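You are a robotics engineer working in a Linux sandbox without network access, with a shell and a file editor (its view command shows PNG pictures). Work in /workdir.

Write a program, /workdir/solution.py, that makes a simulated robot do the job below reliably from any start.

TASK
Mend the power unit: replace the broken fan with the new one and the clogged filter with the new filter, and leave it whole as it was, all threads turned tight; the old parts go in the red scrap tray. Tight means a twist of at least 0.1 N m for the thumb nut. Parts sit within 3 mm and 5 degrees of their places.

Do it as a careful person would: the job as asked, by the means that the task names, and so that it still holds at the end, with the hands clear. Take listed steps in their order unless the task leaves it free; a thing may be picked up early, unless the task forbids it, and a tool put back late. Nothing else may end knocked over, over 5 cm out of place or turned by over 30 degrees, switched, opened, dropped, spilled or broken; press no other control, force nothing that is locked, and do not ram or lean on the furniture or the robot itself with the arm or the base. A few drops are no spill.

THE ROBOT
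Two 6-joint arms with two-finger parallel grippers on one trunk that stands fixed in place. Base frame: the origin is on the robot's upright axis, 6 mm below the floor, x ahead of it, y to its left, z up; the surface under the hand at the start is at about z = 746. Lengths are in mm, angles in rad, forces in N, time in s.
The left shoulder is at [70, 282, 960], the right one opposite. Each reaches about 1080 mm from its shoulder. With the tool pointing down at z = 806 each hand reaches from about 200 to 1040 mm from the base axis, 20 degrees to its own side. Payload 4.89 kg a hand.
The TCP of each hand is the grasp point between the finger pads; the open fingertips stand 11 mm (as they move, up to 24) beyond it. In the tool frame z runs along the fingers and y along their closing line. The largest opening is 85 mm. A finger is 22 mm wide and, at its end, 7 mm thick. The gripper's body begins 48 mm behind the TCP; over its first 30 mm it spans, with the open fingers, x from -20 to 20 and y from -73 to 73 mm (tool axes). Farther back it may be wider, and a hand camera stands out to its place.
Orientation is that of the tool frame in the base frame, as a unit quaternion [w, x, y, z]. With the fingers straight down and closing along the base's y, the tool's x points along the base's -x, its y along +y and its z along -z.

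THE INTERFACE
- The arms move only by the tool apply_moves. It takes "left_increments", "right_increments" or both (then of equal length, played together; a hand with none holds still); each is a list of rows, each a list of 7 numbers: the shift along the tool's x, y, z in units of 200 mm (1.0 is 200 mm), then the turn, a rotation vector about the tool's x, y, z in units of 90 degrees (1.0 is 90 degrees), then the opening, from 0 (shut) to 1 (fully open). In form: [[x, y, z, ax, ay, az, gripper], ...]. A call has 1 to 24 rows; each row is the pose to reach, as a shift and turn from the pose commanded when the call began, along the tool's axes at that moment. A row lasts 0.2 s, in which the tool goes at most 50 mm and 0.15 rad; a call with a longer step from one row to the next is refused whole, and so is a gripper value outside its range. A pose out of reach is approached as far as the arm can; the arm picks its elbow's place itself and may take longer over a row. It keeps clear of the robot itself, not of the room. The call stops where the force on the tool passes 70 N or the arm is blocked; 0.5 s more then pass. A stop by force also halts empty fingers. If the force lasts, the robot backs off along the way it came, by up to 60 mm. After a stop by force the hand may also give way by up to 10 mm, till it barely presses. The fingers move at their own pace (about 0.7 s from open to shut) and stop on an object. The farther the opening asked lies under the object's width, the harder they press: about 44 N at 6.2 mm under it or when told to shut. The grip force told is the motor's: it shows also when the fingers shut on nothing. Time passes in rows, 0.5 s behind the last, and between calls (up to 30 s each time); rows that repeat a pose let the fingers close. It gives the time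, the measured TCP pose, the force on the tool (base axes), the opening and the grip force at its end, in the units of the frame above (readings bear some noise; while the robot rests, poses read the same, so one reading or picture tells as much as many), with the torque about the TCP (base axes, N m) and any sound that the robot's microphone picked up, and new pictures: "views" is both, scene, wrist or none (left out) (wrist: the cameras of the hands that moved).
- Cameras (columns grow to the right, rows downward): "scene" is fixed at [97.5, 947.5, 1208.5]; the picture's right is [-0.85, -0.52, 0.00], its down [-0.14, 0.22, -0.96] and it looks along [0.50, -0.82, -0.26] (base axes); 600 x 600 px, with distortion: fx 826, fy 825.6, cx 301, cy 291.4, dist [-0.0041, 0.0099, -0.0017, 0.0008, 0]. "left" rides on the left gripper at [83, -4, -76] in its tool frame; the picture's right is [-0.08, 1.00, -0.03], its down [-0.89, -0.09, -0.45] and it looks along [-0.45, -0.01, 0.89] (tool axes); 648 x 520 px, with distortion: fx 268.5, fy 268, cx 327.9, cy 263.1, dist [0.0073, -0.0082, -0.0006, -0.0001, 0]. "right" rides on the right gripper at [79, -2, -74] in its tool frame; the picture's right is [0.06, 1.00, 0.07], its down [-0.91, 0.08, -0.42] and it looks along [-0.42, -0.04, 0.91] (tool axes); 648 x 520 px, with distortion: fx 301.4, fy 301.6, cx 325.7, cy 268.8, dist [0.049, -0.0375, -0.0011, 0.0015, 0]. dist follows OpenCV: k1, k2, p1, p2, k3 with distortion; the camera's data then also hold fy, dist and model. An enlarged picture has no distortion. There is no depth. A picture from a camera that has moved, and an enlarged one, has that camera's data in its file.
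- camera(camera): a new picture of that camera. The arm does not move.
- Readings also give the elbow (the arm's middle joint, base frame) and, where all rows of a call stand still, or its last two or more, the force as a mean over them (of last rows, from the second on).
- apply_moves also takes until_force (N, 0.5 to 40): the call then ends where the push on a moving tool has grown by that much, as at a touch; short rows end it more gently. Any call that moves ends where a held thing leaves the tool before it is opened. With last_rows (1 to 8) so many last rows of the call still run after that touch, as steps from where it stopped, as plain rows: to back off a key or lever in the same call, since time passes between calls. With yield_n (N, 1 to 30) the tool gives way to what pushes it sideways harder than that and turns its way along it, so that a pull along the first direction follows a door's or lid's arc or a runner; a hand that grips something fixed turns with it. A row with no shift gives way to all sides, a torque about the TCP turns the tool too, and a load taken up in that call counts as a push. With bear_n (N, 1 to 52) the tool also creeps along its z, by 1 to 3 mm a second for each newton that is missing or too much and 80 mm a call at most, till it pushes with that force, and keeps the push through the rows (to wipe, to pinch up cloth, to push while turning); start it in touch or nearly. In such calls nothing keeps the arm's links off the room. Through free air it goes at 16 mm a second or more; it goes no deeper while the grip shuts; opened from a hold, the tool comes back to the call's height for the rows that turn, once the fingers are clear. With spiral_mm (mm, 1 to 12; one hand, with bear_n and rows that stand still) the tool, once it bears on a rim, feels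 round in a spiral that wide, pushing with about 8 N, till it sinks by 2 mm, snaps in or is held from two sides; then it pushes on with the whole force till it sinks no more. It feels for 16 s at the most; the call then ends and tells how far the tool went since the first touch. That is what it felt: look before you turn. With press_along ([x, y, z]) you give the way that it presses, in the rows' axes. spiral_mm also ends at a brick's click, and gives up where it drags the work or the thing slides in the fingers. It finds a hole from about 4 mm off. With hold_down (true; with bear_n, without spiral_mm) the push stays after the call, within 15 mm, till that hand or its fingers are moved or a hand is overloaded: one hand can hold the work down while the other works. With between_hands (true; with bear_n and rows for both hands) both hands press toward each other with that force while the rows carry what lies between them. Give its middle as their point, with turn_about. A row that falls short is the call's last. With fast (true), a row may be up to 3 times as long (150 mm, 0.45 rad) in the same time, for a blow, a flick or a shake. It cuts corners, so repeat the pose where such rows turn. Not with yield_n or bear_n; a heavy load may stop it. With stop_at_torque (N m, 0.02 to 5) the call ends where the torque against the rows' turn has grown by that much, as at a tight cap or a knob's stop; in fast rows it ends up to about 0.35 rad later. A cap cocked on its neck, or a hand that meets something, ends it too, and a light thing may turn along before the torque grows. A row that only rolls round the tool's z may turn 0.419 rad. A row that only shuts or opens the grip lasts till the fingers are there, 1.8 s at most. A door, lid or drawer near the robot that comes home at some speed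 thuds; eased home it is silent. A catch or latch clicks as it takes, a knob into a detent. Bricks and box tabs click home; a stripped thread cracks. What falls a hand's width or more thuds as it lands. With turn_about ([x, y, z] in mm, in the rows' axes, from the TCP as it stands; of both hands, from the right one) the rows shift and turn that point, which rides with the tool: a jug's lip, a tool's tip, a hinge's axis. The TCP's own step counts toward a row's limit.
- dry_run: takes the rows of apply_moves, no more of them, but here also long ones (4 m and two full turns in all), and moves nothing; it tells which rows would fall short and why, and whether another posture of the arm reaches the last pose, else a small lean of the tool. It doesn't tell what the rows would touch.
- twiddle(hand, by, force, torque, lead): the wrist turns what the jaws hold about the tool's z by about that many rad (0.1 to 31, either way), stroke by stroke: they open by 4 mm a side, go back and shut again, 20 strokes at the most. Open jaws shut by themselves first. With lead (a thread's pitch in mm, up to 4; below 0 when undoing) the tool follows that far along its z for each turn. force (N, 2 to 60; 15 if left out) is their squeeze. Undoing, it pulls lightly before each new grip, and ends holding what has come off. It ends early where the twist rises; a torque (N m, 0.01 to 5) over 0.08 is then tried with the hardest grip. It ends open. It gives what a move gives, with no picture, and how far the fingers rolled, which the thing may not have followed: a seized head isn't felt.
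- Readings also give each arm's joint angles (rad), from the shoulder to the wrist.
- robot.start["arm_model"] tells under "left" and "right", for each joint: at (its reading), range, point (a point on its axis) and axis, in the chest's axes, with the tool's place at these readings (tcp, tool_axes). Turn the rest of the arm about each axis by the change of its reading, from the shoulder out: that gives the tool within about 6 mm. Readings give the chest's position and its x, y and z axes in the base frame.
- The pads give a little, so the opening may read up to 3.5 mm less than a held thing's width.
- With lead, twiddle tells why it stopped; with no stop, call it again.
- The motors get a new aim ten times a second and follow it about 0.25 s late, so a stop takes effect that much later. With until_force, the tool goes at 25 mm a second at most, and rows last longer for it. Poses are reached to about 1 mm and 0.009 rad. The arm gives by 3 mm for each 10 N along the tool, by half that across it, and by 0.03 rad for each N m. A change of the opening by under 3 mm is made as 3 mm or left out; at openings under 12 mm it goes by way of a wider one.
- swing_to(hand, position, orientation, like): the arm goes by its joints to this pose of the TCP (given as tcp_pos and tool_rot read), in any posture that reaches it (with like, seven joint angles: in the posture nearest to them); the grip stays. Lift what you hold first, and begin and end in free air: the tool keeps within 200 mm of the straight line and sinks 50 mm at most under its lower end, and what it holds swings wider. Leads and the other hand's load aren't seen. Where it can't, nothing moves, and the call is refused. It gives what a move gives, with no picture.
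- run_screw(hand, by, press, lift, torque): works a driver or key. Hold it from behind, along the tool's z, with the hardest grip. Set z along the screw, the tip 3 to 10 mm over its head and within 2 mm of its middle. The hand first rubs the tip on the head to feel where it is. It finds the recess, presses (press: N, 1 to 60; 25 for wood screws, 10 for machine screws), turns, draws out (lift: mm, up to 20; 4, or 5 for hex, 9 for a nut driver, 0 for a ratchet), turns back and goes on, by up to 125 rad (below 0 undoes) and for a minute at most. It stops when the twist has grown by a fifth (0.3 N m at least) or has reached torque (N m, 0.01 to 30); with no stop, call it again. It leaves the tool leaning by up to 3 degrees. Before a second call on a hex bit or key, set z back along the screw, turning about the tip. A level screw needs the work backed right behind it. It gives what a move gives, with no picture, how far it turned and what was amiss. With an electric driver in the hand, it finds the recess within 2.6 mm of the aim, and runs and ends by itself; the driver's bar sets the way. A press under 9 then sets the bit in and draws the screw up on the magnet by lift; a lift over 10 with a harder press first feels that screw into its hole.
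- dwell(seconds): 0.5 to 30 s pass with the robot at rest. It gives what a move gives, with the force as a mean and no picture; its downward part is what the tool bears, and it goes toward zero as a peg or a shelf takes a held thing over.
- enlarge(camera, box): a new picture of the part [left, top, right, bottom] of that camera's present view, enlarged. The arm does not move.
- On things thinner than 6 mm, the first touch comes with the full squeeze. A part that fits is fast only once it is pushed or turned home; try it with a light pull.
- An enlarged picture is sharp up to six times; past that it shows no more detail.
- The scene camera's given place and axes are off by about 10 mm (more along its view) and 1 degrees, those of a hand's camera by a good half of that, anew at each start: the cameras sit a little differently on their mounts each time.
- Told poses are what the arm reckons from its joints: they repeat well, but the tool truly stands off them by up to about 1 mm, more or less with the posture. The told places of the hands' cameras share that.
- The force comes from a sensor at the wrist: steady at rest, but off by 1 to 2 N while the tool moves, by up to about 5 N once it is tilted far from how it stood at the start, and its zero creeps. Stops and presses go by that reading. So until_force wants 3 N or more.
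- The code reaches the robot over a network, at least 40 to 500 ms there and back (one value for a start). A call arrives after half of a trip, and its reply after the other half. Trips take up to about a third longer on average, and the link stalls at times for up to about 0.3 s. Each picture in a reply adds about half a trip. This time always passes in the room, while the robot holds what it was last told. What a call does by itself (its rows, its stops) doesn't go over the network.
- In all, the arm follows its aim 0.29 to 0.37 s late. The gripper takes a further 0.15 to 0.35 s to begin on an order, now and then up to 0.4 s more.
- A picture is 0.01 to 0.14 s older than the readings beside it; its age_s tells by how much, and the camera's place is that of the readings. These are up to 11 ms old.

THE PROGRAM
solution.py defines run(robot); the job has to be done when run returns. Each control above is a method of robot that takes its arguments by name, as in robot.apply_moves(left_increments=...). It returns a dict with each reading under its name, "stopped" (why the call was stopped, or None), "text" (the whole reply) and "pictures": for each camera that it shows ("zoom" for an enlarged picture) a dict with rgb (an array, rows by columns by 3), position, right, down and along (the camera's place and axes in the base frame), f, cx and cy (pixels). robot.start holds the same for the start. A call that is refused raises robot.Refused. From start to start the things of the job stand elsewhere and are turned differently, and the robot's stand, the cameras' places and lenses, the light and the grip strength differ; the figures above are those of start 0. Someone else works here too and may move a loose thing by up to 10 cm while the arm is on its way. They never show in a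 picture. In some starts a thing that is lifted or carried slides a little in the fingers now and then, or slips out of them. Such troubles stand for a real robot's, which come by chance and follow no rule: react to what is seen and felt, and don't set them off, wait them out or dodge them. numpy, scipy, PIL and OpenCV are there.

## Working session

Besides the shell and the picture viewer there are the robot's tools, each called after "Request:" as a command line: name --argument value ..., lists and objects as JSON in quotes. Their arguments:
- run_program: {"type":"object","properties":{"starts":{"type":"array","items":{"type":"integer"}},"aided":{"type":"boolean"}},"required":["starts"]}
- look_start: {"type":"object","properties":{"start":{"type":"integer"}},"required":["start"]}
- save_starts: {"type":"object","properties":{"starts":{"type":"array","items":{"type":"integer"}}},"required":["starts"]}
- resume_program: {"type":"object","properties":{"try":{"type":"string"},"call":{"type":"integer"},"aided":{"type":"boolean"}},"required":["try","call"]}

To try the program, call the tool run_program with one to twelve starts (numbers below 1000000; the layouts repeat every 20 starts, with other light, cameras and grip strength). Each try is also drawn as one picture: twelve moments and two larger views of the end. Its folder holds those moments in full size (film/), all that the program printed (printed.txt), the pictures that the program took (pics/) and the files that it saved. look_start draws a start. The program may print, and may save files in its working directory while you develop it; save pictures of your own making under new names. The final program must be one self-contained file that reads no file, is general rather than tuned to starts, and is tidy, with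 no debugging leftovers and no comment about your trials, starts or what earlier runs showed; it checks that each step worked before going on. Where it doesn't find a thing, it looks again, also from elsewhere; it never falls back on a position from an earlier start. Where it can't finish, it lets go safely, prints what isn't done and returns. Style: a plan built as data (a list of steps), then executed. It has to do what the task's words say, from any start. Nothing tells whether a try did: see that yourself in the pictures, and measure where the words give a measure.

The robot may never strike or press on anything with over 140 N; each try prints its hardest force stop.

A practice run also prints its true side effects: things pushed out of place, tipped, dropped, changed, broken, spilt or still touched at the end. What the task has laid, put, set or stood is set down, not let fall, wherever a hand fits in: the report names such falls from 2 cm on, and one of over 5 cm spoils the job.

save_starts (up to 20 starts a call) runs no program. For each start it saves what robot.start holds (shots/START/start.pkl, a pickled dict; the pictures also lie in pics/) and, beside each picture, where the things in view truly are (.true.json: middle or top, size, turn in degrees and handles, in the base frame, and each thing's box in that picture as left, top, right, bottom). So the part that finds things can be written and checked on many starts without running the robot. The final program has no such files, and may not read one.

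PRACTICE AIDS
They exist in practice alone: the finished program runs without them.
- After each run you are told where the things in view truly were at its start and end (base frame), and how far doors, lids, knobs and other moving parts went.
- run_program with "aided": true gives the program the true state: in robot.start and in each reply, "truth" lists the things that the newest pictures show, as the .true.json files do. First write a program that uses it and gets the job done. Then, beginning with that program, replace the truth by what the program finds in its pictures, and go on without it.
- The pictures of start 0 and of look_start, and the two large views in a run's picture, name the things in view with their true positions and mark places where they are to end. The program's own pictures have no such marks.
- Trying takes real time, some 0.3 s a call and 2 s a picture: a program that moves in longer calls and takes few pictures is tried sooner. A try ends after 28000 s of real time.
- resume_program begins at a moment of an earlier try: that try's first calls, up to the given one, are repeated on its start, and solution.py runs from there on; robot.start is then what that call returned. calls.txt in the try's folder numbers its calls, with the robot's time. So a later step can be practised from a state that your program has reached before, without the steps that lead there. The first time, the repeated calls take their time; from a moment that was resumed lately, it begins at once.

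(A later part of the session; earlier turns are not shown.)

```bash
cd /workdir && cat dev/p5_hand.py dev/p3_vision.py dev/p4_fit.py
```

```text
# ---------------------------------------------------------------- the hands

class Trouble(Exception):
    """Something didn't go as meant; the step may be tried again."""


FULL_OPENING = 85.0
SMALLEST_TURN = 0.008


def tip_depth(opening):
    """How far the fingertips stand beyond the TCP."""
    return float(np.interp(opening, [0, 15, 30, 47, 60, 73, 85],
                           [24.6, 24.7, 24.0, 22.1, 19.7, 16.1, 11.5]))


def heading(tool):
    """The tool's turn about the upright; 0 with the camera toward the robot."""
    return yaw_of(tool @ DOWN)


class Hand:
    def __init__(self, robot, name, side):
        self.robot, self.name, self.side = robot, name, side
        self.read(robot.start)
        self.opening = min(self.width, FULL_OPENING)
        self.shoulder = np.add(robot.start["chest position"],
                               robot.start["arm_model"][name]["point"][0])
        self.lens = robot.start["pictures"][name]
        self.mount = inverse(self.pose) @ camera_pose(self.lens)
        self.correction = np.eye(4)
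        self.table = None
        self.load, self.load_in_tool, self.first_hold = None, None, None

    def read(self, reply):
        w, x, y, z = reply[f"{self.name}_tool_rot"]
        self.pose = shift(*reply[f"{self.name}_tcp_pos"])
        self.pose[:3, :3] = Rotation.from_quat([x, y, z, w]).as_matrix()
        self.width = reply[f"{self.name}_grip_width"]
        self.squeeze = reply[f"{self.name}_grip_force"]
        joints = reply[f"{self.name}_joint angles"]
        wound = self.side * (joints[-1] - joints[0])
        self.yaw = wound + wrapped(heading(self.pose) - wound)
        return reply["stopped"]

    @property
    def position(self):
        return self.pose[:3, 3]

    def wrist(self, tool):
        """Where the forearm ends with the tool at this pose: how far out and up from the shoulder."""
        wrist = tool[:3, 3] - 242 * tool[:3, 2] - self.shoulder
        swing = np.arcsin(min(1, 133.5 / norm(wrist[:2])))
        out = outward(np.arctan2(wrist[1], wrist[0]) + self.side * swing)
        link = np.cross(tool[:3, 2], np.cross(UP, out))
        wrist = wrist - 100 * link / norm(link)
        return wrist @ out, wrist[2]

    def spare_reach(self, tool):
        """How many mm the arm is short of full stretch with the tool at this pose."""
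        return 817 - np.hypot(*self.wrist(tool))

    def within_reach(self, tool):
        while self.spare_reach(tool) < 8:
            way = (self.shoulder - tool[:3, 3])[:2]
            tool = shift(*(2 * way / norm(way))) @ tool
        return tool

    def outline(self, opening):
        """Points on the outside of the fingers, and on that of body and camera, in the tool frame."""
        tip, half = tip_depth(opening), opening / 2
        profile = np.array([(11, half, tip), (11, half + 7, tip), (11, half + 15, tip - 15),
                            (14, half + 18, tip - 33), (18, half + 32, tip - 48), (20, 73, -50)])
        sections = np.linspace(profile[:-1], profile[1:], 3, endpoint=False).reshape(-1, 1, 3)
        fingers = (sections * grid([-1, 0, 1], [-1, 1], [1])).reshape(-1, 3)
        body = [grid([-20, 20], [-73, 0, 73], [-50, -78]), *(ring(45, z) for z in range(-285, -84, 40)),
                moved(self.mount @ self.correction, grid([-22, 0, 22], [-22, 0, 22], [-35, 10]))]
        return fingers, np.vstack(body)

    def blinds(self):
        """The boxes of the hand and its load that hide things from its camera."""
        tip, half = tip_depth(self.width), self.width / 2
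        finger = [([-12, half - 0.3, -50], [12, half + 9, tip + 1]),
                  ([-14, half + 6, -50], [14, half + 20, tip - 10]),
                  ([-20, half - 2, -80], [20, 75, tip - 42]),
                  ([-20, 0, -80], [20, 75, -32])]
        return [(self.pose @ turn(z=angle), np.array(low), np.array(high))
                for angle in (0, np.pi) for low, high in finger]

    def play(self, poses, **options):
        """Runs through tool poses. Gives the reason of a stop, or None."""
        steps = [inverse(self.pose) @ pose for pose in poses]
        rows = [[*(step[:3, 3] / 200).tolist(), *(rotvec(step) / (np.pi / 2)).tolist(),
                 float(self.opening / FULL_OPENING)] for step in steps]
        stopped = self.read(self.robot.apply_moves(**{f"{self.name}_increments": rows}, **options))
        if self.load:
            thing = self.load
            thing.pose = self.pose @ self.load_in_tool
            if self.squeeze < 3 or self.width < self.opening + 1:
                self.load, thing.lost = None, True
                raise Trouble(f"the {thing.name} slipped out of the fingers")
        return stopped

    def move(self, goal, pace=40.0, touch=None):
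        """Goes straight to a pose at `pace` mm a row. With `touch` (N) it stops at a touch, and
        tells whether it did. A small step to the side is taken first: it comes out truer so."""
        options = {"until_force": touch} if touch else {}
        for _ in range(12):
            lean, last_lean = (rotvec(turn(z=-heading(T)) @ T @ DOWN) for T in (self.pose, goal))
            way, swing, bend = goal[:3, 3] - self.position, heading(goal) - self.yaw, last_lean - lean
            if abs(wrapped(swing)) < 0.2:
                swing = wrapped(swing)
            if np.hypot(swing, norm(bend)) < SMALLEST_TURN:
                swing, bend = 0.0, 0 * bend
            side = way * [1, 1, 0] * (norm(way[:2]) < 2.5)
            n = int(max(norm(way) / pace, (abs(swing) + norm(bend)) / 0.14)) + 1
            shares = [min(k / n, 1) for k in range(1, min(n + (not touch), 24) + 1)]
            stopped = self.play([level(self.position + side + t * (way - side), self.yaw + t * swing)
                                 @ turn(*(lean + t * bend)) @ DOWN for t in shares], **options)
            if stopped and not touch:
                raise Trouble(stopped)
            if stopped or shares[-1] == 1:
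                break
        if not stopped and norm(goal[:3, 3] - self.position) > 6:
            raise Trouble(f"the {self.name} hand fell short of its aim")
        return bool(stopped)

    def creep(self, goal):
        """Goes slowly to a pose, along a way that should be free."""
        if self.move(goal, pace=10, touch=7):
            raise Trouble(f"something is in the way of the {self.name} hand")

    def set_opening(self, opening):
        self.opening = float(np.clip(opening, 0, FULL_OPENING))
        self.play([self.pose] * 4)

    def close_on(self, *widths):
        """Grips something whose width lies in this range, and tells whether it is there."""
        self.set_opening(min(widths) - 6)
        return self.squeeze > 5 and min(widths) - 3.6 < self.width < max(widths) + 2.5

    def take(self, thing):
        self.load, self.load_in_tool = thing, inverse(self.pose) @ thing.pose
        self.first_hold = self.load_in_tool

    def slide(self):
        """By how many mm and rad the load has moved in the fingers since it was taken."""
        change = inverse(self.first_hold) @ self.load_in_tool
        return norm(change[:3, 3]), tilt_of(change)

    def open_if_empty(self):
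        """Lets empty fingers open wide during the next move."""
        if not self.load:
            self.opening = FULL_OPENING

    def let_go(self):
        self.load = None
        self.set_opening(self.width + 10)

    def twiddle(self, **options):
        self.load = None
        stopped = self.read(self.robot.twiddle(hand=self.name, **options))
        self.opening = max(0.0, self.width - 6) if self.squeeze > 5 else self.width
        return stopped or ""

    def view(self, picture, subject):
        in_the_way = [self.load.box()] if self.load not in (None, subject) else []
        return View(picture, self.correction, self.blinds() + in_the_way)

    def look(self):
        return self.view(self.robot.camera(camera=self.name)["pictures"][self.name], None)

    def zoom(self, point, radius, subject=None):
        """An enlarged view of what lies within `radius` of a point."""
        x, y, z = moved(inverse(self.pose @ self.mount @ self.correction), point)
        z, f, size = max(z, 20.0), self.lens["f"], np.array(self.lens["rgb"].shape[1::-1])
        half = size * np.clip(radius * f * norm([x, y, z]) / z ** 2 / size[1], 1 / 12, 1 / 2)
        middle = np.clip([self.lens["cx"] + f * x / z, self.lens["cy"] + f * y / z], half, size - half)
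        box = [int(round(edge)) for edge in (*(middle - half), *(middle + half))]
        return self.view(self.robot.enlarge(camera=self.name, box=box)["pictures"]["zoom"], subject)

# ---------------------------------------------------------------- pictures

def camera_pose(picture):
    T = shift(*picture["position"])
    axes = np.array([picture["right"], picture["down"], picture["along"]]).T
    T[:3, :3] = Rotation.from_matrix(axes).as_matrix()
    return T


def ramp(x, zero, one):
    return np.clip((x - zero) / (one - zero), 0, 1)


class View:
    """A hand camera's picture, with the boxes that stand in its way."""

    def __init__(self, picture, correction, blinds):
        self.rgb = np.asarray(picture["rgb"], np.float32)
        self.told = camera_pose(picture)
        self.pose = self.told @ correction
        self.blinds = blinds
        self.focal = np.array([picture["f"], picture.get("fy", picture["f"])])
        self.middle = np.array([picture["cx"], picture["cy"]])
        self.dist = picture.get("dist")
        pixels = self.rgb[::4, ::4].reshape(-1, 3)
        top = pixels.max(1)
        plain = (pixels.min(1) > 0.65 * top) & (top > 0.6 * np.percentile(top, 80))
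        self.grey = np.median(pixels[plain], 0) if plain.mean() > 0.2 else np.full(3, pixels.mean())

    @property
    def eye(self):
        return self.pose[:3, 3]

    def pixel_size(self, point):
        return max((point - self.eye) @ self.pose[:3, 2], 20.0) / self.focal[0]

    def project(self, points):
        c = (points - self.eye) @ self.pose[:3, :3]
        xy = np.clip(c[..., :2] / np.maximum(c[..., 2:], 1.0), -50, 50)
        if self.dist is not None:
            k1, k2, p1, p2, k3 = self.dist
            x, y = xy[..., 0], xy[..., 1]
            r2 = np.minimum(x * x + y * y, 2.0)
            gain = 1 + r2 * (k1 + r2 * (k2 + r2 * k3))
            xy = np.stack([x * gain + 2 * p1 * x * y + p2 * (r2 + 2 * x * x),
                           y * gain + 2 * p2 * x * y + p1 * (r2 + 2 * y * y)], -1)
        return xy * self.focal + self.middle

    def colours(self, points):
        uv = self.project(points).astype(np.float32).reshape(len(points), -1, 2)
        rgb = cv2.remap(self.rgb, uv, None, cv2.INTER_LINEAR, borderMode=cv2.BORDER_REPLICATE)
        return rgb.reshape(points.shape)

    def sees(self, points, boxes=()):
        uv = self.project(points)
        seen = ((uv > 3) & (uv < np.array(self.rgb.shape[1::-1]) - 4)).all(-1)
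        return seen & ~hidden(points, self.eye, [*self.blinds, *boxes])

    def tints(self, rgb):
        """How well each pixel of an image fits each named colour, from 0 to 1."""
        hsv = cv2.cvtColor((rgb / self.grey).astype(np.float32), cv2.COLOR_RGB2HSV)
        hue, full, bright = np.moveaxis(hsv, -1, 0)
        around = cv2.morphologyEx(bright, cv2.MORPH_CLOSE, np.ones((7, 7), np.uint8))
        sunk = cv2.dilate(1 - bright / (around + 0.01), np.ones((3, 3), np.uint8))

        def near(middle, width):
            return ramp(abs(wrapped(hue - middle, 360)), width + 8, width)

        return {
            "red": near(-2, 22) * ramp(full, 0.25, 0.45) * ramp(bright, 0.25, 0.45),
            "orange": near(20, 20) * ramp(full, 0.3, 0.5) * ramp(bright, 0.4, 0.65),
            "yellow": near(46, 20) * ramp(full, 0.2, 0.45),
            "blue": near(220, 30) * ramp(full, 0.25, 0.45),
            "brown": near(32, 28) * ramp(full, 0.1, 0.2) * ramp(full, 0.8, 0.65),
            "black": ramp(bright, 0.7, 0.5),
            "white": ramp(bright, 0.75, 1.1) * ramp(full, 0.4, 0.25),
            "pit": ramp(sunk, 0.08, 0.25),
        }

    def from_above(self, middle, half, step):
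        """The level plane through a point: its grid of places and their colours."""
        n = int(half / step)
        line = np.arange(-n, n + 1) * step
        places = (grid(line, line, [0]) + middle).reshape(len(line), len(line), 3)
        corners = grid([-step / 4, step / 4], [-step / 4, step / 4], [0])
        return places, np.mean([self.colours(places + c) for c in corners], 0)

    def patches(self, tint, height, smallest, largest):
        """The patches of a colour with an area (mm2) in this range, each as its places (x, y)
        at a height, the nearest one first."""
        step = 1.5
        places, image = self.from_above(np.array([self.eye[0] + 80, self.eye[1], height]), 330, step)
        mask = ((self.tints(image)[tint] > 0.4) & self.sees(places)).astype(np.uint8)
        mask = cv2.morphologyEx(mask, cv2.MORPH_CLOSE, np.ones((3, 3), np.uint8))
        outlines = cv2.findContours(mask, cv2.RETR_EXTERNAL, cv2.CHAIN_APPROX_NONE)[0]
        found = [places[cv2.drawContours(0 * mask, [outline], 0, 1, -1) > 0][:, :2] for outline in outlines
                 if smallest < cv2.contourArea(outline) * step ** 2 < largest]
        return sorted(found, key=lambda patch: norm(patch.mean(0) - self.eye[:2]))

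# ---------------------------------------------------------------- fitting shapes to pictures

Match = namedtuple("Match", "index planes offsets found")


def match_edges(view, shape, pose, reach):
    """Looks across each visible edge sample, `reach` mm either way, for an edge in the picture.
    Each one found is given as the normal of the plane that it spans with the eye."""
    index = shape.visible(pose, view)
    if not len(index):
        return Match(index, np.zeros((0, 3)), np.zeros(0), np.zeros(0, bool))
    points = moved(pose, shape.edges[index, :3])
    tangents = shape.edges[index, 3:6] @ pose[:3, :3].T
    across = np.cross(points - view.eye, tangents)
    across /= norm(across)[:, None]
    pixel = view.pixel_size(points.mean(0))
    reach = max(reach, 2.5 * pixel)
    steps = np.arange(-int(2 * reach / pixel) - 7, int(2 * reach / pixel) + 8) * pixel / 2
    lines = points[:, None] + steps[:, None] * across[:, None]
    profile = np.mean([view.colours(lines + k * pixel * tangents[:, None])
                       for k in range(-2, 3)], 0)
    slope = norm(gaussian_filter1d(profile, 2.0, axis=1, order=1))[:, 6:-6]
    steps = steps[7:-7]
    before, here, after = slope[:, :-2], slope[:, 1:-1], slope[:, 2:]
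    contrast = here / (profile[:, 7:-7].mean(2) + 80)
    merit = np.where((here >= before) & (here > after) & (contrast > 0.005),
                     np.sqrt(np.minimum(contrast, 0.06)), 0) * np.exp(-(steps / reach) ** 2)
    best = np.arange(len(index)), merit.argmax(1)
    bend = np.maximum(2 * here[best] - before[best] - after[best], 1e-6)
    offsets = steps[best[1]] + np.clip((after[best] - before[best]) / bend, -1, 1) * pixel / 4
    planes = np.cross(points + offsets[:, None] * across - view.eye, tangents)
    return Match(index, planes / norm(planes)[:, None], offsets, merit[best] > 0)


def within(shifts, turns, frame=np.eye(4)):
    """The stiffness of a pose that may be off by so much along and about a frame's axes."""
    axes = np.kron(np.eye(2), frame[:3, :3])
    return axes @ np.diag(1 / np.array([*shifts, *turns], float) ** 2) @ axes.T


FLAT = within((5, 5, 0.05), (0.001, 0.001, 0.1))
FREE = within((8, 8, 8), (0.2, 0.2, 0.2))
UPRIGHT = within((20, 20, 20), (0.04, 0.04, 0.1))


def refine(view, shape, pose, stiffness, reaches=(2.0, 1.4, 0.9, 0.6, 0.4, 0.4)):
    """Moves a shape onto the picture's edges. Gives its pose and the share of its edges seen."""
    pose, change = pose.copy(), np.zeros(6)
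    for reach in reaches:
        match = match_edges(view, shape, pose, reach)
        planes, model = match.planes[match.found], shape.edges[match.index[match.found], :3]
        spread = max(reach / 3, 0.5 * view.pixel_size(pose[:3, 3]))
        for _ in range(4):
            points = moved(pose, model)
            errors = ((points - view.eye) * planes).sum(1)
            J = np.hstack([planes, np.cross(points - pose[:3, 3], planes)])
            weighted = J.T / (spread ** 2 + errors ** 2) / 4
            step = -np.linalg.solve(weighted @ J + stiffness, weighted @ errors + stiffness @ change)
            change += step
            pose[:3, :3] = turn(*step[3:])[:3, :3] @ pose[:3, :3]
            pose[:3, 3] += step[:3]
    match = match_edges(view, shape, pose, reaches[-1])
    close = match.found & (abs(match.offsets) < max(0.25, view.pixel_size(pose[:3, 3])))
    return pose, close.sum() / max(len(close), 0.5 * shape.facing(pose, view.eye).sum(), 1)


def edge_maps(image):
    """For each of eight directions, how near each pixel is to an edge that runs across it."""
    image = cv2.GaussianBlur(image, (0, 0), 0.7)
    gx, gy = (g / (image.mean(2, keepdims=True) + 80) for g in np.gradient(image, axis=(0, 1)))
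    slopes = [norm(gx * np.cos(a) + gy * np.sin(a)) for a in np.arange(8) * np.pi / 8]
    maps = []
    for k in range(8):
        own = np.maximum(slopes[k] - 1.5 * slopes[k - 4] - 0.004, 0).astype(np.float32)
        near = cv2.dilate(own / (own + 0.02), np.ones((3, 3), np.uint8))
        maps.append(cv2.GaussianBlur(near, (0, 0), 0.8))
    return [m - 0.5 * maps[k - 4] - 0.5 * cv2.blur(m, (21, 21)) for k, m in enumerate(maps)]


def search(view, guesses, radius, step):
    """Slides each (shape, pose) sideways over the picture, by up to `radius` mm. Gives, best
    first, the (merit, shape, pose) at which edges and colours agree with it."""
    shape, pose = guesses[0]
    middle = moved(pose, np.median(shape.edges[shape.facing(pose, view.eye), :3], 0))

    def flattened(points):
        rays = points - view.eye
        return (view.eye + rays * ((middle[2] - view.eye[2]) / rays[:, 2:]) - middle)[:, :2] / step

    n = int(radius / step)
    rim = int(max(abs(flattened(moved(T, s.edges[:, :3]))).max() for s, T in guesses) + 16 / step)
    places, image = view.from_above(middle, (n + rim + 0.5) * step, step)
    seen = view.sees(places)
    directions = [m * seen for m in edge_maps(image)]
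    tints = {name: np.where(seen, m, 0.4).astype(np.float32)
             for name, m in view.tints(image).items()}

    def slid(maps, points):
        total = np.zeros((2 * n + 1, 2 * n + 1), np.float32)
        for layer, (i, j) in zip(maps, np.clip(np.rint(points).astype(int) + rim, 0, 2 * rim)):
            total += layer[i:i + 2 * n + 1, j:j + 2 * n + 1]
        return total / max(len(points), 1)

    results = []
    for shape, pose in guesses:
        rows = shape.edges[shape.facing(pose, view.eye)]
        rows = rows[~hidden(moved(pose, rows[:, :3]), view.eye, shape.solids(pose))]
        rows = rows[::1 + len(rows) // 200]
        points = flattened(moved(pose, rows[:, :3]))
        dx, dy = (flattened(moved(pose, rows[:, :3] + rows[:, 3:6])) - points).T
        ways = np.rint(np.arctan2(dx, -dy) * 8 / np.pi).astype(int) % 8
        merit = slid([directions[k] for k in ways], points)
        for tint, spots in shape.spots:
            spots = moved(pose, spots)
            spots = spots[~hidden(spots, view.eye, shape.solids(pose))]
            if len(spots):
                merit *= 0.2 + 0.8 * ramp(slid([tints[tint]] * len(spots), flattened(spots)), 0, 0.7)
        for _ in range(1 if radius < 40 else 4):
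            i, j = np.unravel_index(merit.argmax(), merit.shape)
            results.append((float(merit[i, j]), shape, shift((i - n) * step, (j - n) * step) @ pose))
            cv2.circle(merit, (int(j), int(i)), int(15 / step), -1.0, -1)
    return sorted(results, key=lambda result: -result[0])
```

```bash
cd /workdir && cat dev/p6_bench.py
```

```text
# ---------------------------------------------------------------- what is on the bench

ROUGH_TABLE = 742.0
GOOD_FIT = 0.72
TRAY_FLOOR, TRAY_RIM, TRAY_WALL = 4.0, 27.0, 7.0


def quality(fit):
    _, share, likeness = fit
    return share + 0.6 * likeness


def best_fit(view, guesses, radius, step, stiffness):
    """The pose near one of the guesses that fits best, its share of edges, and its likeness.
    The search is made twice, as a shape looks different once it has been slid aside."""
    guesses = [found[1:] for found in search(view, guesses, radius, step)[:50]]
    return max(((*refine(view, shape, pose, stiffness), merit)
                for merit, shape, pose in search(view, guesses, 0.6 * radius, step)[:8]), key=quality)


def calibrate(sightings, shape, unit, scale, table):
    """Finds how the camera sits on its mount, and the unit's pose and scale, from the edges
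    matched in several views of the unit that stands on a table of known height."""
    def unknowns(x):
        return shift(*x[:3]) @ turn(*x[3:6]), level([*x[6:8], table], x[8]), x[9]

    def errors(x):
        correction, pose, size = unknowns(x)
        parts = [x[:3] / 100, x[3:6] / 0.2]
        for view, match in sightings:
            good = match.found & (abs(match.offsets) < 0.4)
            points = moved(inverse(view.told @ correction) @ pose,
                           shape.edges[match.index[good], :3] * size)
            parts.append((points * (match.planes[good] @ view.pose[:3, :3])).sum(1))
        return np.concatenate(parts)

    fit = least_squares(errors, [0] * 6 + [*unit[:2, 3], yaw_of(unit), scale], x_scale="jac")
    return (*unknowns(fit.x), np.sqrt(np.mean(fit.fun ** 2)))


class Thing:
    """A loose part. `margin` is how far the fingertips keep above its underside."""

    def __init__(self, name, part, scale):
        self.name, self.margin, self.seat, self.tilts = name, part.margin, part.seat, part.tilts
        self.shape = part.shape.changed(scale)
        self.outline = Shape([self.shape.edges])
        self.width, self.height = part.width * scale, part.height * scale
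        self.is_nut = part.width == NUT_WIDTH
        self.pose, self.lost = None, True
        self.surroundings, self.blocked_grips = None, []

    @property
    def middle(self):
        return moved(self.pose, [0, 0, self.height / 2])

    @property
    def grain(self):
        """The size of the cells in which it is searched for."""
        return 0.5 if self.is_nut else 1.0

    def box(self):
        half = self.width / 2
        return self.pose, np.array([-half, -half, 0]), np.array([half, half, self.height])

    def span(self, way):
        """Its size along a direction of its own frame."""
        return self.width * (norm(way[:2]) if self.is_nut else abs(way[:2]).sum()) + self.height * abs(way[2])

    def lowest(self, pose):
        return pose[2, 3] + (pose[2, 2] * self.height - self.span(pose[2, :3])) / 2

    def turns(self):
        """The turns about its axis that leave it as it is."""
        return [turn(z=a) for a in (np.arange(12) * np.pi / 6 if self.is_nut else QUARTERS)]

    def rested(self, place, attitude):
        """Its pose with this attitude, its middle over a place and its lowest point on it."""
        pose = shift(*place) @ attitude @ shift(z=-self.height / 2)
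        return shift(z=place[2] - self.lowest(pose)) @ pose

    def guesses(self, place, tilts):
        """Guesses (shape, pose) of how it may rest at a place, with each of these tilts."""
        attitudes = []
        for tilt in tilts:
            on_edge = 0.5 < tilt < np.pi - 0.5
            spins = [0] if self.is_nut or on_edge else np.radians(np.arange(0, 90, 6))
            ways = 60 if on_edge else int(1.01 + 30 * np.sin(tilt))
            attitudes += [turn(z=2 * np.pi * k / ways) @ turn(y=tilt) @ turn(z=spin)
                          for k in range(ways) for spin in spins]
        return [(self.shape, self.rested(place, attitude)) for attitude in attitudes]


class Bench:
    """Knows where things are, and finds them with the hands' cameras."""

    def __init__(self, robot):
        self.hands = [Hand(robot, "left", 1), Hand(robot, "right", -1)]
        self.hand = None
        self.scale = USUAL_SCALE
        self.unit = None
        self.tray, self.tray_size = None, None
        self.things = {}
        self.room = np.zeros((0, 3))

    # ------------------------------------------------ places

    @property
    def table(self):
        return self.hand.table or ROUGH_TABLE

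    @property
    def travel_height(self):
        """The TCP's height at which fingers and load pass over the whole unit."""
        return self.table + (STACK_TOP + NUT_HEIGHT) * self.scale + 45

    def on_unit(self, x=0.0, y=0.0, z=0.0):
        return at_height(self.unit, self.table) @ shift(*(np.array([x, y, z]) * self.scale))

    def unit_middle(self):
        return self.on_unit((CASE[0] + CASE[1]) / 2, 0, CASE_HEIGHT)[:3, 3]

    def placed(self, but=None):
        return [thing for thing in self.things.values()
                if not thing.lost and thing not in (but, self.hand.load)]

    def is_on_studs(self, thing, places=None):
        local = inverse(self.on_unit()) @ thing.pose
        x, y, z = local[:3, 3] / self.scale
        places = places or (STUDS if thing.is_nut else [(0, 0)])
        square = thing.is_nut or abs(wrapped(yaw_of(local), np.pi / 2)) < 0.08
        return (norm(np.subtract(places, (x, y))).min() < 2.2 and square and tilt_of(local) < 0.2
                and CASE_HEIGHT - 2 < z < STUD_TOP - 1)

    def stack_top(self, but=None):
        plates = [t for t in self.placed(but) if not t.is_nut and self.is_on_studs(t)]
        return CASE_HEIGHT + sum(plate.height for plate in plates) / self.scale

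    def is_over_tray(self, point, margin=0.0):
        return self.tray is not None and bool(
            (abs(moved(inverse(self.tray), point)[:2]) < self.tray_size / 2 - margin).all())

    def support(self, thing, point):
        """The height of the surface under a point."""
        x, y, _ = moved(inverse(self.unit), point) / self.scale
        if max(abs(x), abs(y)) < PLATE_WIDTH / 2:
            return self.table + self.stack_top(thing) * self.scale
        if CASE[0] < x < CASE[1] and CASE[2] < y < CASE[3]:
            return self.table + CASE_HEIGHT * self.scale
        return self.table + TRAY_FLOOR * self.is_over_tray(point)

    def obstacles(self, but):
        x0, x1, y0, y1 = CASE
        parts = [([x0, y0 - 2, 0], [x1, y1, CASE_HEIGHT])]
        parts += [([x - 2, y - 2, 0], [x + 2, y + 2, STUD_TOP]) for x, y in STUDS]
        boxes = [(self.on_unit(), *(np.array(part) * self.scale)) for part in parts]
        boxes += [thing.box() for thing in self.placed(but)]
        boxes.append((shift(z=self.table), np.full(3, -5000.0), np.array([5000.0, 5000.0, 0.0])))
        if self.tray is not None:
            for angle, (a, b) in zip(QUARTERS, 2 * [self.tray_size / 2, self.tray_size[::-1] / 2]):
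                boxes.append((self.tray @ turn(z=angle), np.array([a - TRAY_WALL, -b, 0]),
                              np.array([a, b, TRAY_RIM])))
        return boxes

    def free_place(self, but=None):
        """A bare place on the table before the unit, with room for the hand."""
        places, room = self.room[:, :2], self.room[:, 2]
        middle = self.unit_middle()[:2]
        for thing in self.placed(but):
            room = np.minimum(room, norm(places - thing.middle[:2]) - 0.7 * thing.width)
        room = np.minimum(room, norm(places - middle) - 70)
        if not (room > 40).any():
            raise Trouble("no free place is seen on the table")
        merit = np.minimum(room, 65) - 0.15 * norm(places - (middle - [130, 0]))
        return np.array([*places[np.where(room > 40, merit, -np.inf).argmax()], self.table])

    # ------------------------------------------------ getting about

    def rise(self, height):
        hand = self.hand
        if hand.position[2] < height - 2:
            hand.move(hand.within_reach(at_height(hand.pose, height)), pace=25)

    def travel(self, tool):
        """Takes the hand over everything to a pose, or to above it where it lies lower."""
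        height = max(self.travel_height, tool[2, 3])
        self.rise(self.travel_height)
        self.hand.move(self.hand.within_reach(at_height(tool, height)))

    def rest(self, hand):
        self.hand = hand
        resting = shift(480, 480 * hand.side, ROUGH_TABLE + 310) @ DOWN
        if norm(hand.position - resting[:3, 3]) > 20:
            self.travel(resting)

    def use(self, hand):
        """Goes on with this hand, the other one out of its way."""
        if hand is not self.hand:
            self.rest(self.hands[hand is self.hands[0]])
            self.hand = hand

    def use_nearest(self, point, loyalty=40):
        reach = [hand.spare_reach(shift(*point[:2], ROUGH_TABLE + 150) @ DOWN)
                 + loyalty * (hand is self.hand) for hand in self.hands]
        self.use(self.hands[int(np.argmax(reach))])

    def look_down(self, point, height=300.0):
        """A wide view from above a point."""
        self.hand.open_if_empty()
        self.travel(shift(point[0], point[1], self.table + height) @ DOWN)
        return self.hand.look()

    # ------------------------------------------------ the unit, the table and the tray

    def unit_looks(self):
        """The unit's shape with what is on it now."""
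        if not self.things:
            return whole_unit_shape().changed(self.scale)
        shape = unit_shape(self.stack_top()).changed(self.scale)
        for nut in self.placed():
            if nut.is_nut and self.is_on_studs(nut):
                place = moved(inverse(self.on_unit()), nut.pose[:3, 3])
                shape.boxes.append(tuple(place + corner for corner in nut.box()[1:]))
        return shape

    def unit_is_at(self, pose):
        riders = [thing for thing in self.placed() if self.is_on_studs(thing)]
        for thing in riders:
            thing.pose = pose @ inverse(self.unit) @ thing.pose
        self.unit = pose

    def find_unit(self):
        """Looks for the unit's yellow label from one place after another."""
        places = [(640, 90), (800, 30), (480, 120), (640, 280), (700, -130), (820, 200)]
        if self.unit is not None:
            places.insert(0, self.unit_middle()[:2] - [40, 0])
        for place in places:
            self.use_nearest(place)
            shape, label = self.unit_looks(), np.array([48, -22.4, CASE_HEIGHT]) * self.scale
            rises = [0] if self.hand.table else [0, -24, -12, 12, 24]
            view = self.look_down(place)
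            for spot in view.patches("yellow", self.table + label[2], 350, 2000)[:4]:
                middle = np.array([*spot.mean(0), self.table + label[2]])
                close = self.hand.zoom(middle, 125)
                ray = (middle - close.eye) / (middle - close.eye)[2]
                guesses = [(shape, level(middle + rise * ray, yaw) @ shift(*-label))
                           for rise in rises for yaw in np.radians(np.arange(0, 360, 3))]
                pose, share, _ = best_fit(close, guesses, 12, 1.2, UPRIGHT)
                if share > GOOD_FIT:
                    self.unit_is_at(level([*pose[:2, 3], self.table], yaw_of(pose)))
                    return
        raise Trouble("the power unit isn't seen")

    def track_unit(self):
        """Measures the unit's pose from where the hand is."""
        view, shape = self.hand.zoom(self.unit_middle(), 80), self.unit_looks()
        guesses = [(shape, self.on_unit() @ turn(z=a)) for a in np.radians(np.arange(-12, 13, 1.5))]
        pose, share, _ = best_fit(view, guesses, 20, 0.8, FLAT)
        if share < GOOD_FIT:
            raise Trouble("the power unit isn't where it was")
        self.unit_is_at(level([*pose[:2, 3], self.table], yaw_of(pose)))

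    def front_view(self):
        """The tool over the unit, with the camera on the side of the yellow label."""
        yaw = np.clip(wrapped(yaw_of(self.unit) + np.pi / 2), -1.6, 1.6)
        return level([*self.on_unit(10)[:2, 3], self.travel_height], yaw) @ DOWN

    def visit_unit(self):
        self.hand.open_if_empty()
        self.travel(self.front_view())
        self.track_unit()

    def map_room(self):
        """Notes the bare places of the table before the unit, and how much room each has."""
        middle = np.array([*(self.unit_middle()[:2] - [110, 0]), self.table])
        view = self.look_down(middle)
        places, image = view.from_above(middle, 300, 2.0)
        image = cv2.GaussianBlur(image, (0, 0), 1.0)
        slope = np.hypot(*(norm(g) for g in np.gradient(image, axis=(0, 1)))) / (image.mean(2) + 30)
        tints = view.tints(image)
        bare = view.sees(places) & (slope < 0.05) & (tints["red"] + tints["black"] < 0.5)
        room = 2.0 * cv2.distanceTransform(bare.astype(np.uint8), cv2.DIST_L2, 5)
        offset = places - self.unit_middle()
        near = (norm(offset[..., :2]) < 220) & (offset[..., 0] < -30) & (room > 30)
        self.room = np.column_stack([places[near][:, :2], room[near]])

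    def feel_table(self):
        hand, place = self.hand, self.free_place()
        hand.opening = 15.0
        above = shift(*place) @ DOWN @ shift(z=-tip_depth(hand.opening))
        self.travel(above)
        hand.move(shift(z=40) @ above)
        if not hand.move(shift(z=-35) @ above, pace=3.2, touch=4):
            raise Trouble("the table isn't felt")
        hand.move(shift(z=4) @ hand.pose)
        if not hand.move(shift(z=-9) @ hand.pose, pace=1, touch=4):
            raise Trouble("the table isn't felt")
        return hand.position[2] - tip_depth(hand.opening)

    def calibrate_camera(self):
        """Feels the table and views the whole unit from several sides, to learn how the camera
        sits. Gives the unit's scale."""
        hand, table, shape, sightings = self.hand, self.feel_table(), self.unit_looks(), []
        hand.opening = FULL_OPENING
        for dx, dy, height, yaw in ((-70, 0, 165, 0), (0, 0, 165, -1.3), (30, -50, 165, 0),
                                    (-20, 0, 280, 0), (30, 50, 165, 0), (0, 0, 165, 1.3)):
            x, y, _ = self.unit_middle()
            self.travel(level([x + dx, y + dy, table + height], yaw) @ DOWN)
            view = hand.zoom(self.unit_middle() + 15 * UP, 90)
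            guesses = [(shape, at_height(self.unit, table + rise) @ turn(z=angle))
                       for rise in range(-32, 33, 4) for angle in (-0.03, 0, 0.03)]
            pose, share, _ = best_fit(view, guesses, 35, 0.8, UPRIGHT)
            if share > GOOD_FIT:
                sightings.append((view, match_edges(view, shape, pose, 0.4)))
        if len(sightings) < 5:
            raise Trouble("the power unit isn't seen from all sides")
        correction, unit, scale, error = calibrate(sightings, whole_unit_shape(), self.unit,
                                                   self.scale, table)
        if error > 0.5:
            raise Trouble("the views of the power unit don't agree")
        hand.correction, hand.table, self.unit = correction, table, unit
        return scale

    def find_tray(self):
        """Looks for the large red rectangle, at last from right above it."""
        middle = self.unit_middle()[:2]
        places = [middle + way for way in ((-20, 200), (-120, 260), (0, 350), (-20, -200), (-200, 0))]
        if self.tray is not None:
            places.insert(0, self.tray[:2, 3])
        for place in places:
            for _ in range(3):
                self.use_nearest(place)
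                view = self.look_down(place + [40, 0], 260)
                spots = view.patches("red", self.table + TRAY_RIM - 3, 9000, 36000)
                if not spots:
                    break
                place, size, angle = cv2.minAreaRect(spots[0].astype(np.float32))
                place, yaw = np.array(place), np.radians(angle) + np.pi / 2 * (size[1] > size[0])
                if norm(place - view.eye[:2]) < 75 and 95 < min(size) and max(size) < 200:
                    self.tray_is_at(level([*place, self.table], yaw), np.sort(size)[::-1])
                    return
        raise Trouble("the scrap tray isn't seen")

    def tray_is_at(self, pose, size):
        if self.tray is not None and norm(pose[:3, 3] - self.tray[:3, 3]) > 8:
            for thing in self.placed():
                thing.lost = self.is_over_tray(thing.middle)
        self.tray, self.tray_size = pose, size

    # ------------------------------------------------ loose parts

    def grounded(self, thing, view, pose):
        """Puts a measured pose exactly on the surface that it all but rests on."""
        middle = moved(pose, [0, 0, thing.height / 2])
        flat = tilt_of(pose) < (0.15 if thing.is_nut else 0.05)
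        if flat:
            pose = level(middle, yaw_of(pose)) @ shift(z=-thing.height / 2)
        ray = (middle - view.eye) / (middle - view.eye)[2]
        if thing.is_nut and flat:
            for stud in STUDS:
                foot = self.on_unit(*stud, STACK_TOP)[:3, 3]
                rise = (foot - middle)[:2] @ ray[:2] / (ray[:2] @ ray[:2] + 1e-3)
                off = pose[:3, 3] + rise * ray - foot
                if abs(rise) < 10 and norm(off[:2]) < 1.5 and -2 < off[2] < 8:
                    return shift(*(rise * ray)) @ pose
        gap = self.support(thing, middle) - thing.lowest(pose)
        if abs(gap) > norm(middle - view.eye) * (0.04 if thing.is_nut else 0.015):
            return pose
        pose = shift(*(gap * ray)) @ pose
        return refine(view, thing.shape, pose, FLAT, (0.8, 0.5, 0.4))[0] if flat else pose

    def recognise(self, thing, view, kinds_of_guess, radius):
        pose, share, likeness = max((best_fit(view, guesses, radius, thing.grain, FREE)
                                     for guesses in kinds_of_guess), key=quality)
        if share < GOOD_FIT or likeness < 0.15:
            return False
        pose = self.grounded(thing, view, pose)
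        if any(other.is_nut == thing.is_nut and norm(other.pose[:3, 3] - pose[:3, 3]) < 6
               for other in self.placed(thing)):
            return False
        thing.pose, thing.lost = pose, False
        return True

    def measure(self, thing):
        """Measures a part's pose from where the hand is."""
        view = self.hand.zoom(thing.middle, thing.width * 0.7 + 12)
        yaws = [0] if thing.is_nut else np.radians(np.arange(-12, 13, 4))
        if not self.recognise(thing, view, [[(thing.outline, thing.pose @ turn(z=a)) for a in yaws]], 12):
            thing.lost = True
            raise Trouble(f"the {thing.name} isn't where it was")

    def hints(self, thing, view):
        """The few places in a wide view, each at its support's height, that look most like a part."""
        table = np.array([view.eye[0] + 60, view.eye[1], self.table])
        areas = [(table, 170 if thing.is_nut else 280), (self.unit_middle(), 70)]
        areas += [(self.on_unit(z=z)[:3, 3], 30) for z in (self.stack_top(thing), STUD_TOP)]
        tilts, found, places = [kind[0] for kind in thing.tilts], [], []
        for spot, radius in areas:
            for merit, _, pose in search(view, thing.guesses(spot, tilts), radius, 1.5 * thing.grain):
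                found.append((-merit, *moved(pose, [0, 0, thing.height / 2])[:2], spot[2]))
        for row in np.array(sorted(found)):
            if (row[0] < -0.08 and row[1] < self.unit_middle()[0] + 220
                    and all(norm(row[1:] - old) > 20 for old in places)):
                places.append(row[1:])
        return places[:4]

    def find(self, thing):
        """Looks for a part, first about where it was last, then all round the unit."""
        middle = self.unit_middle()[:2]
        places = [middle + way for way in ((-50, -170), (40, -60), (30, -280), (-170, -80),
                                           (30, 110), (-150, 130), (-170, -300), (-40, 300))]
        if thing.pose is not None:
            places.insert(0, thing.middle[:2])
        for place in places:
            self.use_nearest(place)
            for spot in self.hints(thing, self.look_down(place, 190 if thing.is_nut else 260)):
                close = self.hand.zoom(spot + thing.height * UP / 2, thing.width * 0.7 + 22)
                if self.recognise(thing, close, [thing.guesses(spot, kind) for kind in thing.tilts], 20):
                    thing.surroundings = close
                    return
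        raise Trouble(f"the {thing.name} isn't seen")

    def measure_load(self):
        """Measures how the held part sits between the pads, and tells whether it is seen."""
        hand, thing = self.hand, self.hand.load
        view = hand.zoom(thing.middle, thing.width * 0.7 + 8, thing)
        pose, share = refine(view, thing.outline, thing.pose,
                             within((2, 1, 0.2), (0.005, 0.005, 0.03), hand.pose))
        if share < 0.85 or norm(pose[:3, 3] - thing.pose[:3, 3]) > 1.5:
            pinch = hand.pose @ shift(z=tip_depth(hand.width) - 3)
            guesses = [(thing.outline, pinch @ shift(z=sag) @ turn(y=swing) @ inverse(pinch) @ thing.pose)
                       for sag in (0, -3, 3, 6, 9) for swing in np.arange(-8, 9) * 0.08]
            slid, more, _ = best_fit(view, guesses, 12, thing.grain,
                                     within((5, 1, 5), (0.01, 0.2, 0.03), hand.pose))
            if more > share + 0.05:
                pose, share = slid, more
        if share > 0.65:
            thing.pose, hand.load_in_tool = pose, inverse(hand.pose) @ pose
        return share > 0.65
```

```bash
cd /workdir && cat dev/x_log.py dev/x_drop.py dev/build.sh dev/ed.py dev/fits.py dev/fake.py; ls runs | tail -30
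```

```text
# ======== dev logging (not in the final program)
import pickle, traceback, sys, time as _time
_log=open('log.txt','w'); _fits=[]; _S={'n':0,'clock':0,'truth':[]}
np.set_printoptions(precision=1,suppress=True,linewidth=200)
def L(*a): print(*a,file=_log,flush=True)
def _who(k=2):
    out=[];f=sys._getframe(k)
    while f:
        n=f.f_code.co_name
        if f.f_globals is globals() and n not in ('run','_run','play','<genexpr>','<listcomp>','call','w','attempt'): out.append(n)
        f=f.f_back
    return '<'.join(out[:3])
def _ps(T): return '%s y%.1f t%.1f'%(T[:3,3],np.degrees(yaw_of(T)),np.degrees(tilt_of(T)))
class _R:
    def __init__(s,r): s._r=r; s.start=r.start; s.Refused=r.Refused
    def __getattr__(s,n):
        def call(**kw):
            d=getattr(s._r,n)(**kw); _S['n']+=1
            if d.get('truth'): _S['truth']=d['truth']
            if 'clock' in d and n not in ('camera','enlarge'):
                h=kw.get('hand') or ('left' if 'left_increments' in kw else 'right')
                w,x,y,z=d[h+'_tool_rot']; T=shift(*d[h+'_tcp_pos']); T[:3,:3]=Rotation.from_quat([x,y,z,w]).as_matrix()
                ex=' | '.join(l for l in d['text'].split('\n') if not l.startswith(('left','right','chest','clock'))).replace("the force on the tool changed by as much as was asked","TOUCH").replace("; the commanded pose now lies on the row's line, as far along as the tool got","")
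                L('#%d t%.0f %s %s'%(_S['n'],d['clock'],h[0],_who()),_ps(T@DOWN),'F',np.array(d[h+'_contact_force']),'w',d[h+'_grip_width'],d[h+'_grip_force'],ex)
            return d
        return call
def _wrap(owner,name,after):
    f=getattr(owner,name) if owner else globals()[name]
    def w(*a,**k):
        r=f(*a,**k); after(r,*a,**k); return r
    if owner: setattr(owner,name,w)
    else: globals()[name]=w
def _keep(tag,view,shape,pose,share):
    im=view.rgb.astype(np.uint8).copy(); m=match_edges(view,shape,pose,.4)
    for uv,ok,o in zip(view.project(moved(pose,shape.edges[m.index,:3])),m.found,m.offsets):
        cv2.circle(im,(int(uv[0]*4),int(uv[1]*4)),7,(0,255,0) if ok and abs(o)<max(.25,view.pixel_size(pose[:3,3])) else (255,0,255),-1,cv2.LINE_AA,2)
    cv2.putText(im,'%d %s %.2f'%(_S['n'],tag,share),(5,510),0,.7,(255,255,0),2)
    cv2.imwrite('fit_%04d.jpg'%_S['n'],im[...,::-1],[1,80])
    d=dict(view.__dict__); d['rgb']=cv2.imencode('.png',view.rgb.astype(np.uint8))[1]
    _fits.append(dict(n=_S['n'],tag=tag,view=d,shape=dict(shape.__dict__),pose=pose,share=share))
def _bf(r,view,guesses,*a,**k):
    if _fits and _fits[-1]['n']==_S['n'] and 'recog' in _who(3):
        if quality(r)<_S['q']: return
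        _fits.pop()
    _S['q']=quality(r)
    L('   FIT #%d'%_S['n'],_who(3),_ps(r[0]),'share %.2f like %.2f'%r[1:3]); _keep(_who(3),view,guesses[0][0],r[0],r[1])
_wrap(None,'best_fit',_bf)
_wrap(None,'calibrate',lambda r,*a:L('   CAL',r[0][:3,3],np.degrees(rotvec(r[0])),_ps(r[1]),'k %.4f err %.3f'%r[2:]))
def _tr(t): return [(x['centre'],x['yaw'],x['tilt']) for x in _S['truth'] if 'tilt' in x and x['name'] in t.name]
_wrap(Hand,'zoom',lambda r,*a,**k:_S.update(view=r))
def _ml(r,s,*a,**k):
    t=s.hand.load; q=refine(_S['view'],t.shape,t.pose,np.eye(6)*1e9,(.4,))[1]
    L('   LOAD #%d'%_S['n'],t.name,'in tool',np.round(s.hand.load_in_tool[:3,3],2).tolist(),'axis',np.degrees(s.hand.load_in_tool[:2,2]),'share %.2f'%q,'mid',t.middle,_tr(t)); _keep('load',_S['view'],t.shape,t.pose,q)
_wrap(Bench,'measure_load',_ml)
_wrap(Bench,'recognise',lambda r,s,t,*a,**k:L('   SEEN' if r else '   NOT SEEN',t.name,*((t.middle,_ps(t.pose)) if r else ()),_tr(t)))
_wrap(Bench,'tray_is_at',lambda r,s,p,z:L('   TRAY',_ps(p),z))
_print=print
def print(*a,**k):
    _print(*a,**k)
    if 'file' not in k: L('!!!',*a)
def _step(title,f):
    def w(*a): L('=== STEP',title); return f(*a)
    return w
PLAN=[(t,_step(t,f),*a) for t,f,*a in PLAN]
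_run=run
def run(robot):
    try: _run(_R(robot))
    except Exception: L(traceback.format_exc()); _print('CRASH',traceback.format_exc()[-400:])
    pickle.dump(_fits,open('fits.pkl','wb'))
# stress test: opens the fingers at random while a part is carried
_rng=[None]; _left=[DROPS]
_play=Hand.play
def _dplay(s,poses,**o):
    if _rng[0] is None: _rng[0]=np.random.default_rng(int(abs(s.lens['f']*1000+s.lens['cx']*10))+SEED)
    r=_rng[0]; way=norm(poses[-1][:3,3]-s.position)
    if s.load and _left[0] and way>8 and r.random()<(RATE_NUT if s.load.is_nut else RATE)*(2 if norm(poses[-1][:2,3]-s.position[:2])>30 else 1):
        _left[0]-=1; k=r.integers(len(poses)); L('   DROP',s.load.name,_ps(poses[k]@DOWN))
        steps=[inverse(s.pose)@p for p in (list(poses)+3*[poses[-1]])[:min(24,k+5)]]
        rows=[[*(t[:3,3]/200).tolist(),*(rotvec(t)/(np.pi/2)).tolist(),float(s.opening+14*(i>=k-2))/85] for i,t in enumerate(steps)]
        s.read(s.robot.apply_moves(**{s.name+'_increments':rows},**o)); s.opening+=14; poses=[s.pose]*2; o={}
    return _play(s,poses,**o)
Hand.play=_dplay
def print(*a,**k):
    if 'file' in k: _print(*a,**k)
    else:
        L('!!!',*a)
        if 'slipped' not in a[0]: _print(' '.join(a)[:110])
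#!/bin/bash
# build.sh [extra files]: concatenates the parts into ../solution.py
cd /workdir/dev
python3 - "$@" <<'PY'
import glob,sys
parts=[open(f).read().strip('\n') for f in ['head.py']+sorted(glob.glob('p[0-9]*.py'))+sys.argv[1:]]
open('../solution.py','w').write('\n\n\n'.join(parts)+'\n')
PY
cd /tmp && python3 -c "exec(open('/workdir/solution.py').read())" && wc -l /workdir/solution.py; date
def sub(fn,a,b,cnt=1):
    s=open(fn).read(); assert s.count(a)>=1,(fn,a); open(fn,'w').write(s.replace(a,b) if cnt==0 else s.replace(a,b,cnt))
def between(fn,a,b,new):
    s=open(fn).read(); i=s.index(a); j=s.index(b,i) if b else len(s); open(fn,'w').write(s[:i]+new+s[j:])
import pickle, sys
sys.path.insert(0,'/workdir/dev')
from lib import *
def fits(run):
    out=[]
    for f in pickle.load(open(run+'/fits.pkl','rb')):
        v=View.__new__(View); v.__dict__.update(f['view']); v.rgb=cv2.imdecode(v.rgb,1).astype(np.float32)
        s=Shape.__new__(Shape); s.__dict__.update(f['shape'])
        f['view'],f['shape']=v,s; out.append(f)
    return out
def overlay(view,shape,pose,txt=''):
    im=view.rgb.astype(np.uint8).copy(); m=match_edges(view,shape,pose,.4)
    for uv,ok,o in zip(view.project(moved(pose,shape.edges[m.index,:3])),m.found,m.offsets):
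        cv2.circle(im,(int(uv[0]*4),int(uv[1]*4)),7,(0,255,0) if ok and abs(o)<max(.25,view.pixel_size(pose[:3,3])) else (255,0,255),-1,cv2.LINE_AA,2)
    cv2.putText(im,txt,(5,510),0,.7,(255,255,0),2); return im
np.set_printoptions(precision=2,suppress=True,linewidth=200)
def ps(T): return '%s y%.1f t%.1f'%(T[:3,3],np.degrees(yaw_of(T)),np.degrees(tilt_of(T)))
import pickle,sys
sys.path.insert(0,'/workdir/dev')
from lib import *
class FR:
    class Refused(Exception): pass
    def __init__(s,n): s.start=pickle.load(open(f'/workdir/shots/{n}/start.pkl','rb'))
def job(n=21,unit=(600.5,17.1),yaw=-84.5,table=730.5,scale=1.178,tray=(598,179,45.7)):
    j=Repair(FR(n)); j.hand=j.hands[1]
    for h in j.hands: h.table=table
    j.scale=scale; j.unit=level([*unit,table],np.radians(yaw))
    for name,part in PARTS.items():
        t=j.things[name]=Thing(name,part,scale)
        if not name.startswith('new'): t.pose,t.lost=j.on_unit(*part.seat),False
    j.tray,j.tray_size=level([*tray[:2],table],np.radians(tray[2])),np.array([157.,129.])
    m=j.unit_middle(); g=grid(np.arange(-220,-30,6),np.arange(-200,200,6))+m[:2]
    j.room=np.column_stack([g,np.minimum(norm(g-j.tray[:2,3])-90,g[:,0]-290)])
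    return j
010_start127
010_start128
010_start132
010_start139
011_start120
012_start135
012_start141
013_start121
013_start135
014_start200
014_start202
014_start203
014_start204
014_start205
014_start209
014_start210
014_start211
014_start213
014_start214
014_start215
014_start216
015_start200
016_start200
016_start205
016_start206
016_start207
016_start212
016_start213
016_start217
016_start218
```

```bash
cd /workdir/runs/016_start218 && grep -n -E '!!!|DROP|=== STEP' log.txt | head -40; echo; awk '/DROP/{c++} c>=1' log.txt | head -0; ls | head -5; ls film
```

```text
1:=== STEP look over the bench
59:=== STEP have the power unit within reach
60:=== STEP take off the near thumb nut
84:=== STEP take off the far thumb nut
103:   DROP far thumb nut [530.1  49.9 793.5] y0.1 t0.3
106:!!! take off the far thumb nut: the far thumb nut slipped out of the fingers
118:=== STEP take off the far thumb nut
125:=== STEP take off the fan guard
148:=== STEP put the clogged filter in the scrap tray
163:   DROP clogged filter [661.5  -4.  884.9] y-24.0 t0.4
166:!!! put the clogged filter in the scrap tray: the clogged filter slipped out of the fingers
175:=== STEP put the clogged filter in the scrap tray
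199:!!! put the clogged filter in the scrap tray: the clogged filter is caught on something
201:   DROP clogged filter [ 563.6  -19.8 1009.1] y12.9 t2.2
204:!!! put the clogged filter in the scrap tray: the clogged filter slipped out of the fingers
209:!!! put the clogged filter in the scrap tray: the power unit isn't where it was
214:!!! put the clogged filter in the scrap tray: the power unit isn't where it was
219:!!! put the clogged filter in the scrap tray: the power unit isn't where it was
224:!!! put the clogged filter in the scrap tray: the power unit isn't where it was
226:!!! Not done: put the clogged filter in the scrap tray; put the broken fan in the scrap tray; fit the new fan; fit the new filter; fit the fan guard; screw on the far thumb nut; screw on the near thumb nut; have the power unit where it stood; see that the clogged filter is still in the scrap tray; see that the broken fan is still in the scrap tray; take the hands clear

calls.txt
film
film.png
fit_0004.jpg
fit_0014.jpg
00_0s.png
01_22s.png
02_42s.png
03_52s.png
04_72s.png
05_93s.png
06_113s.png
07_263s.png
08_365s.png
09_468s.png
10_549s.png
11_638s.png
```

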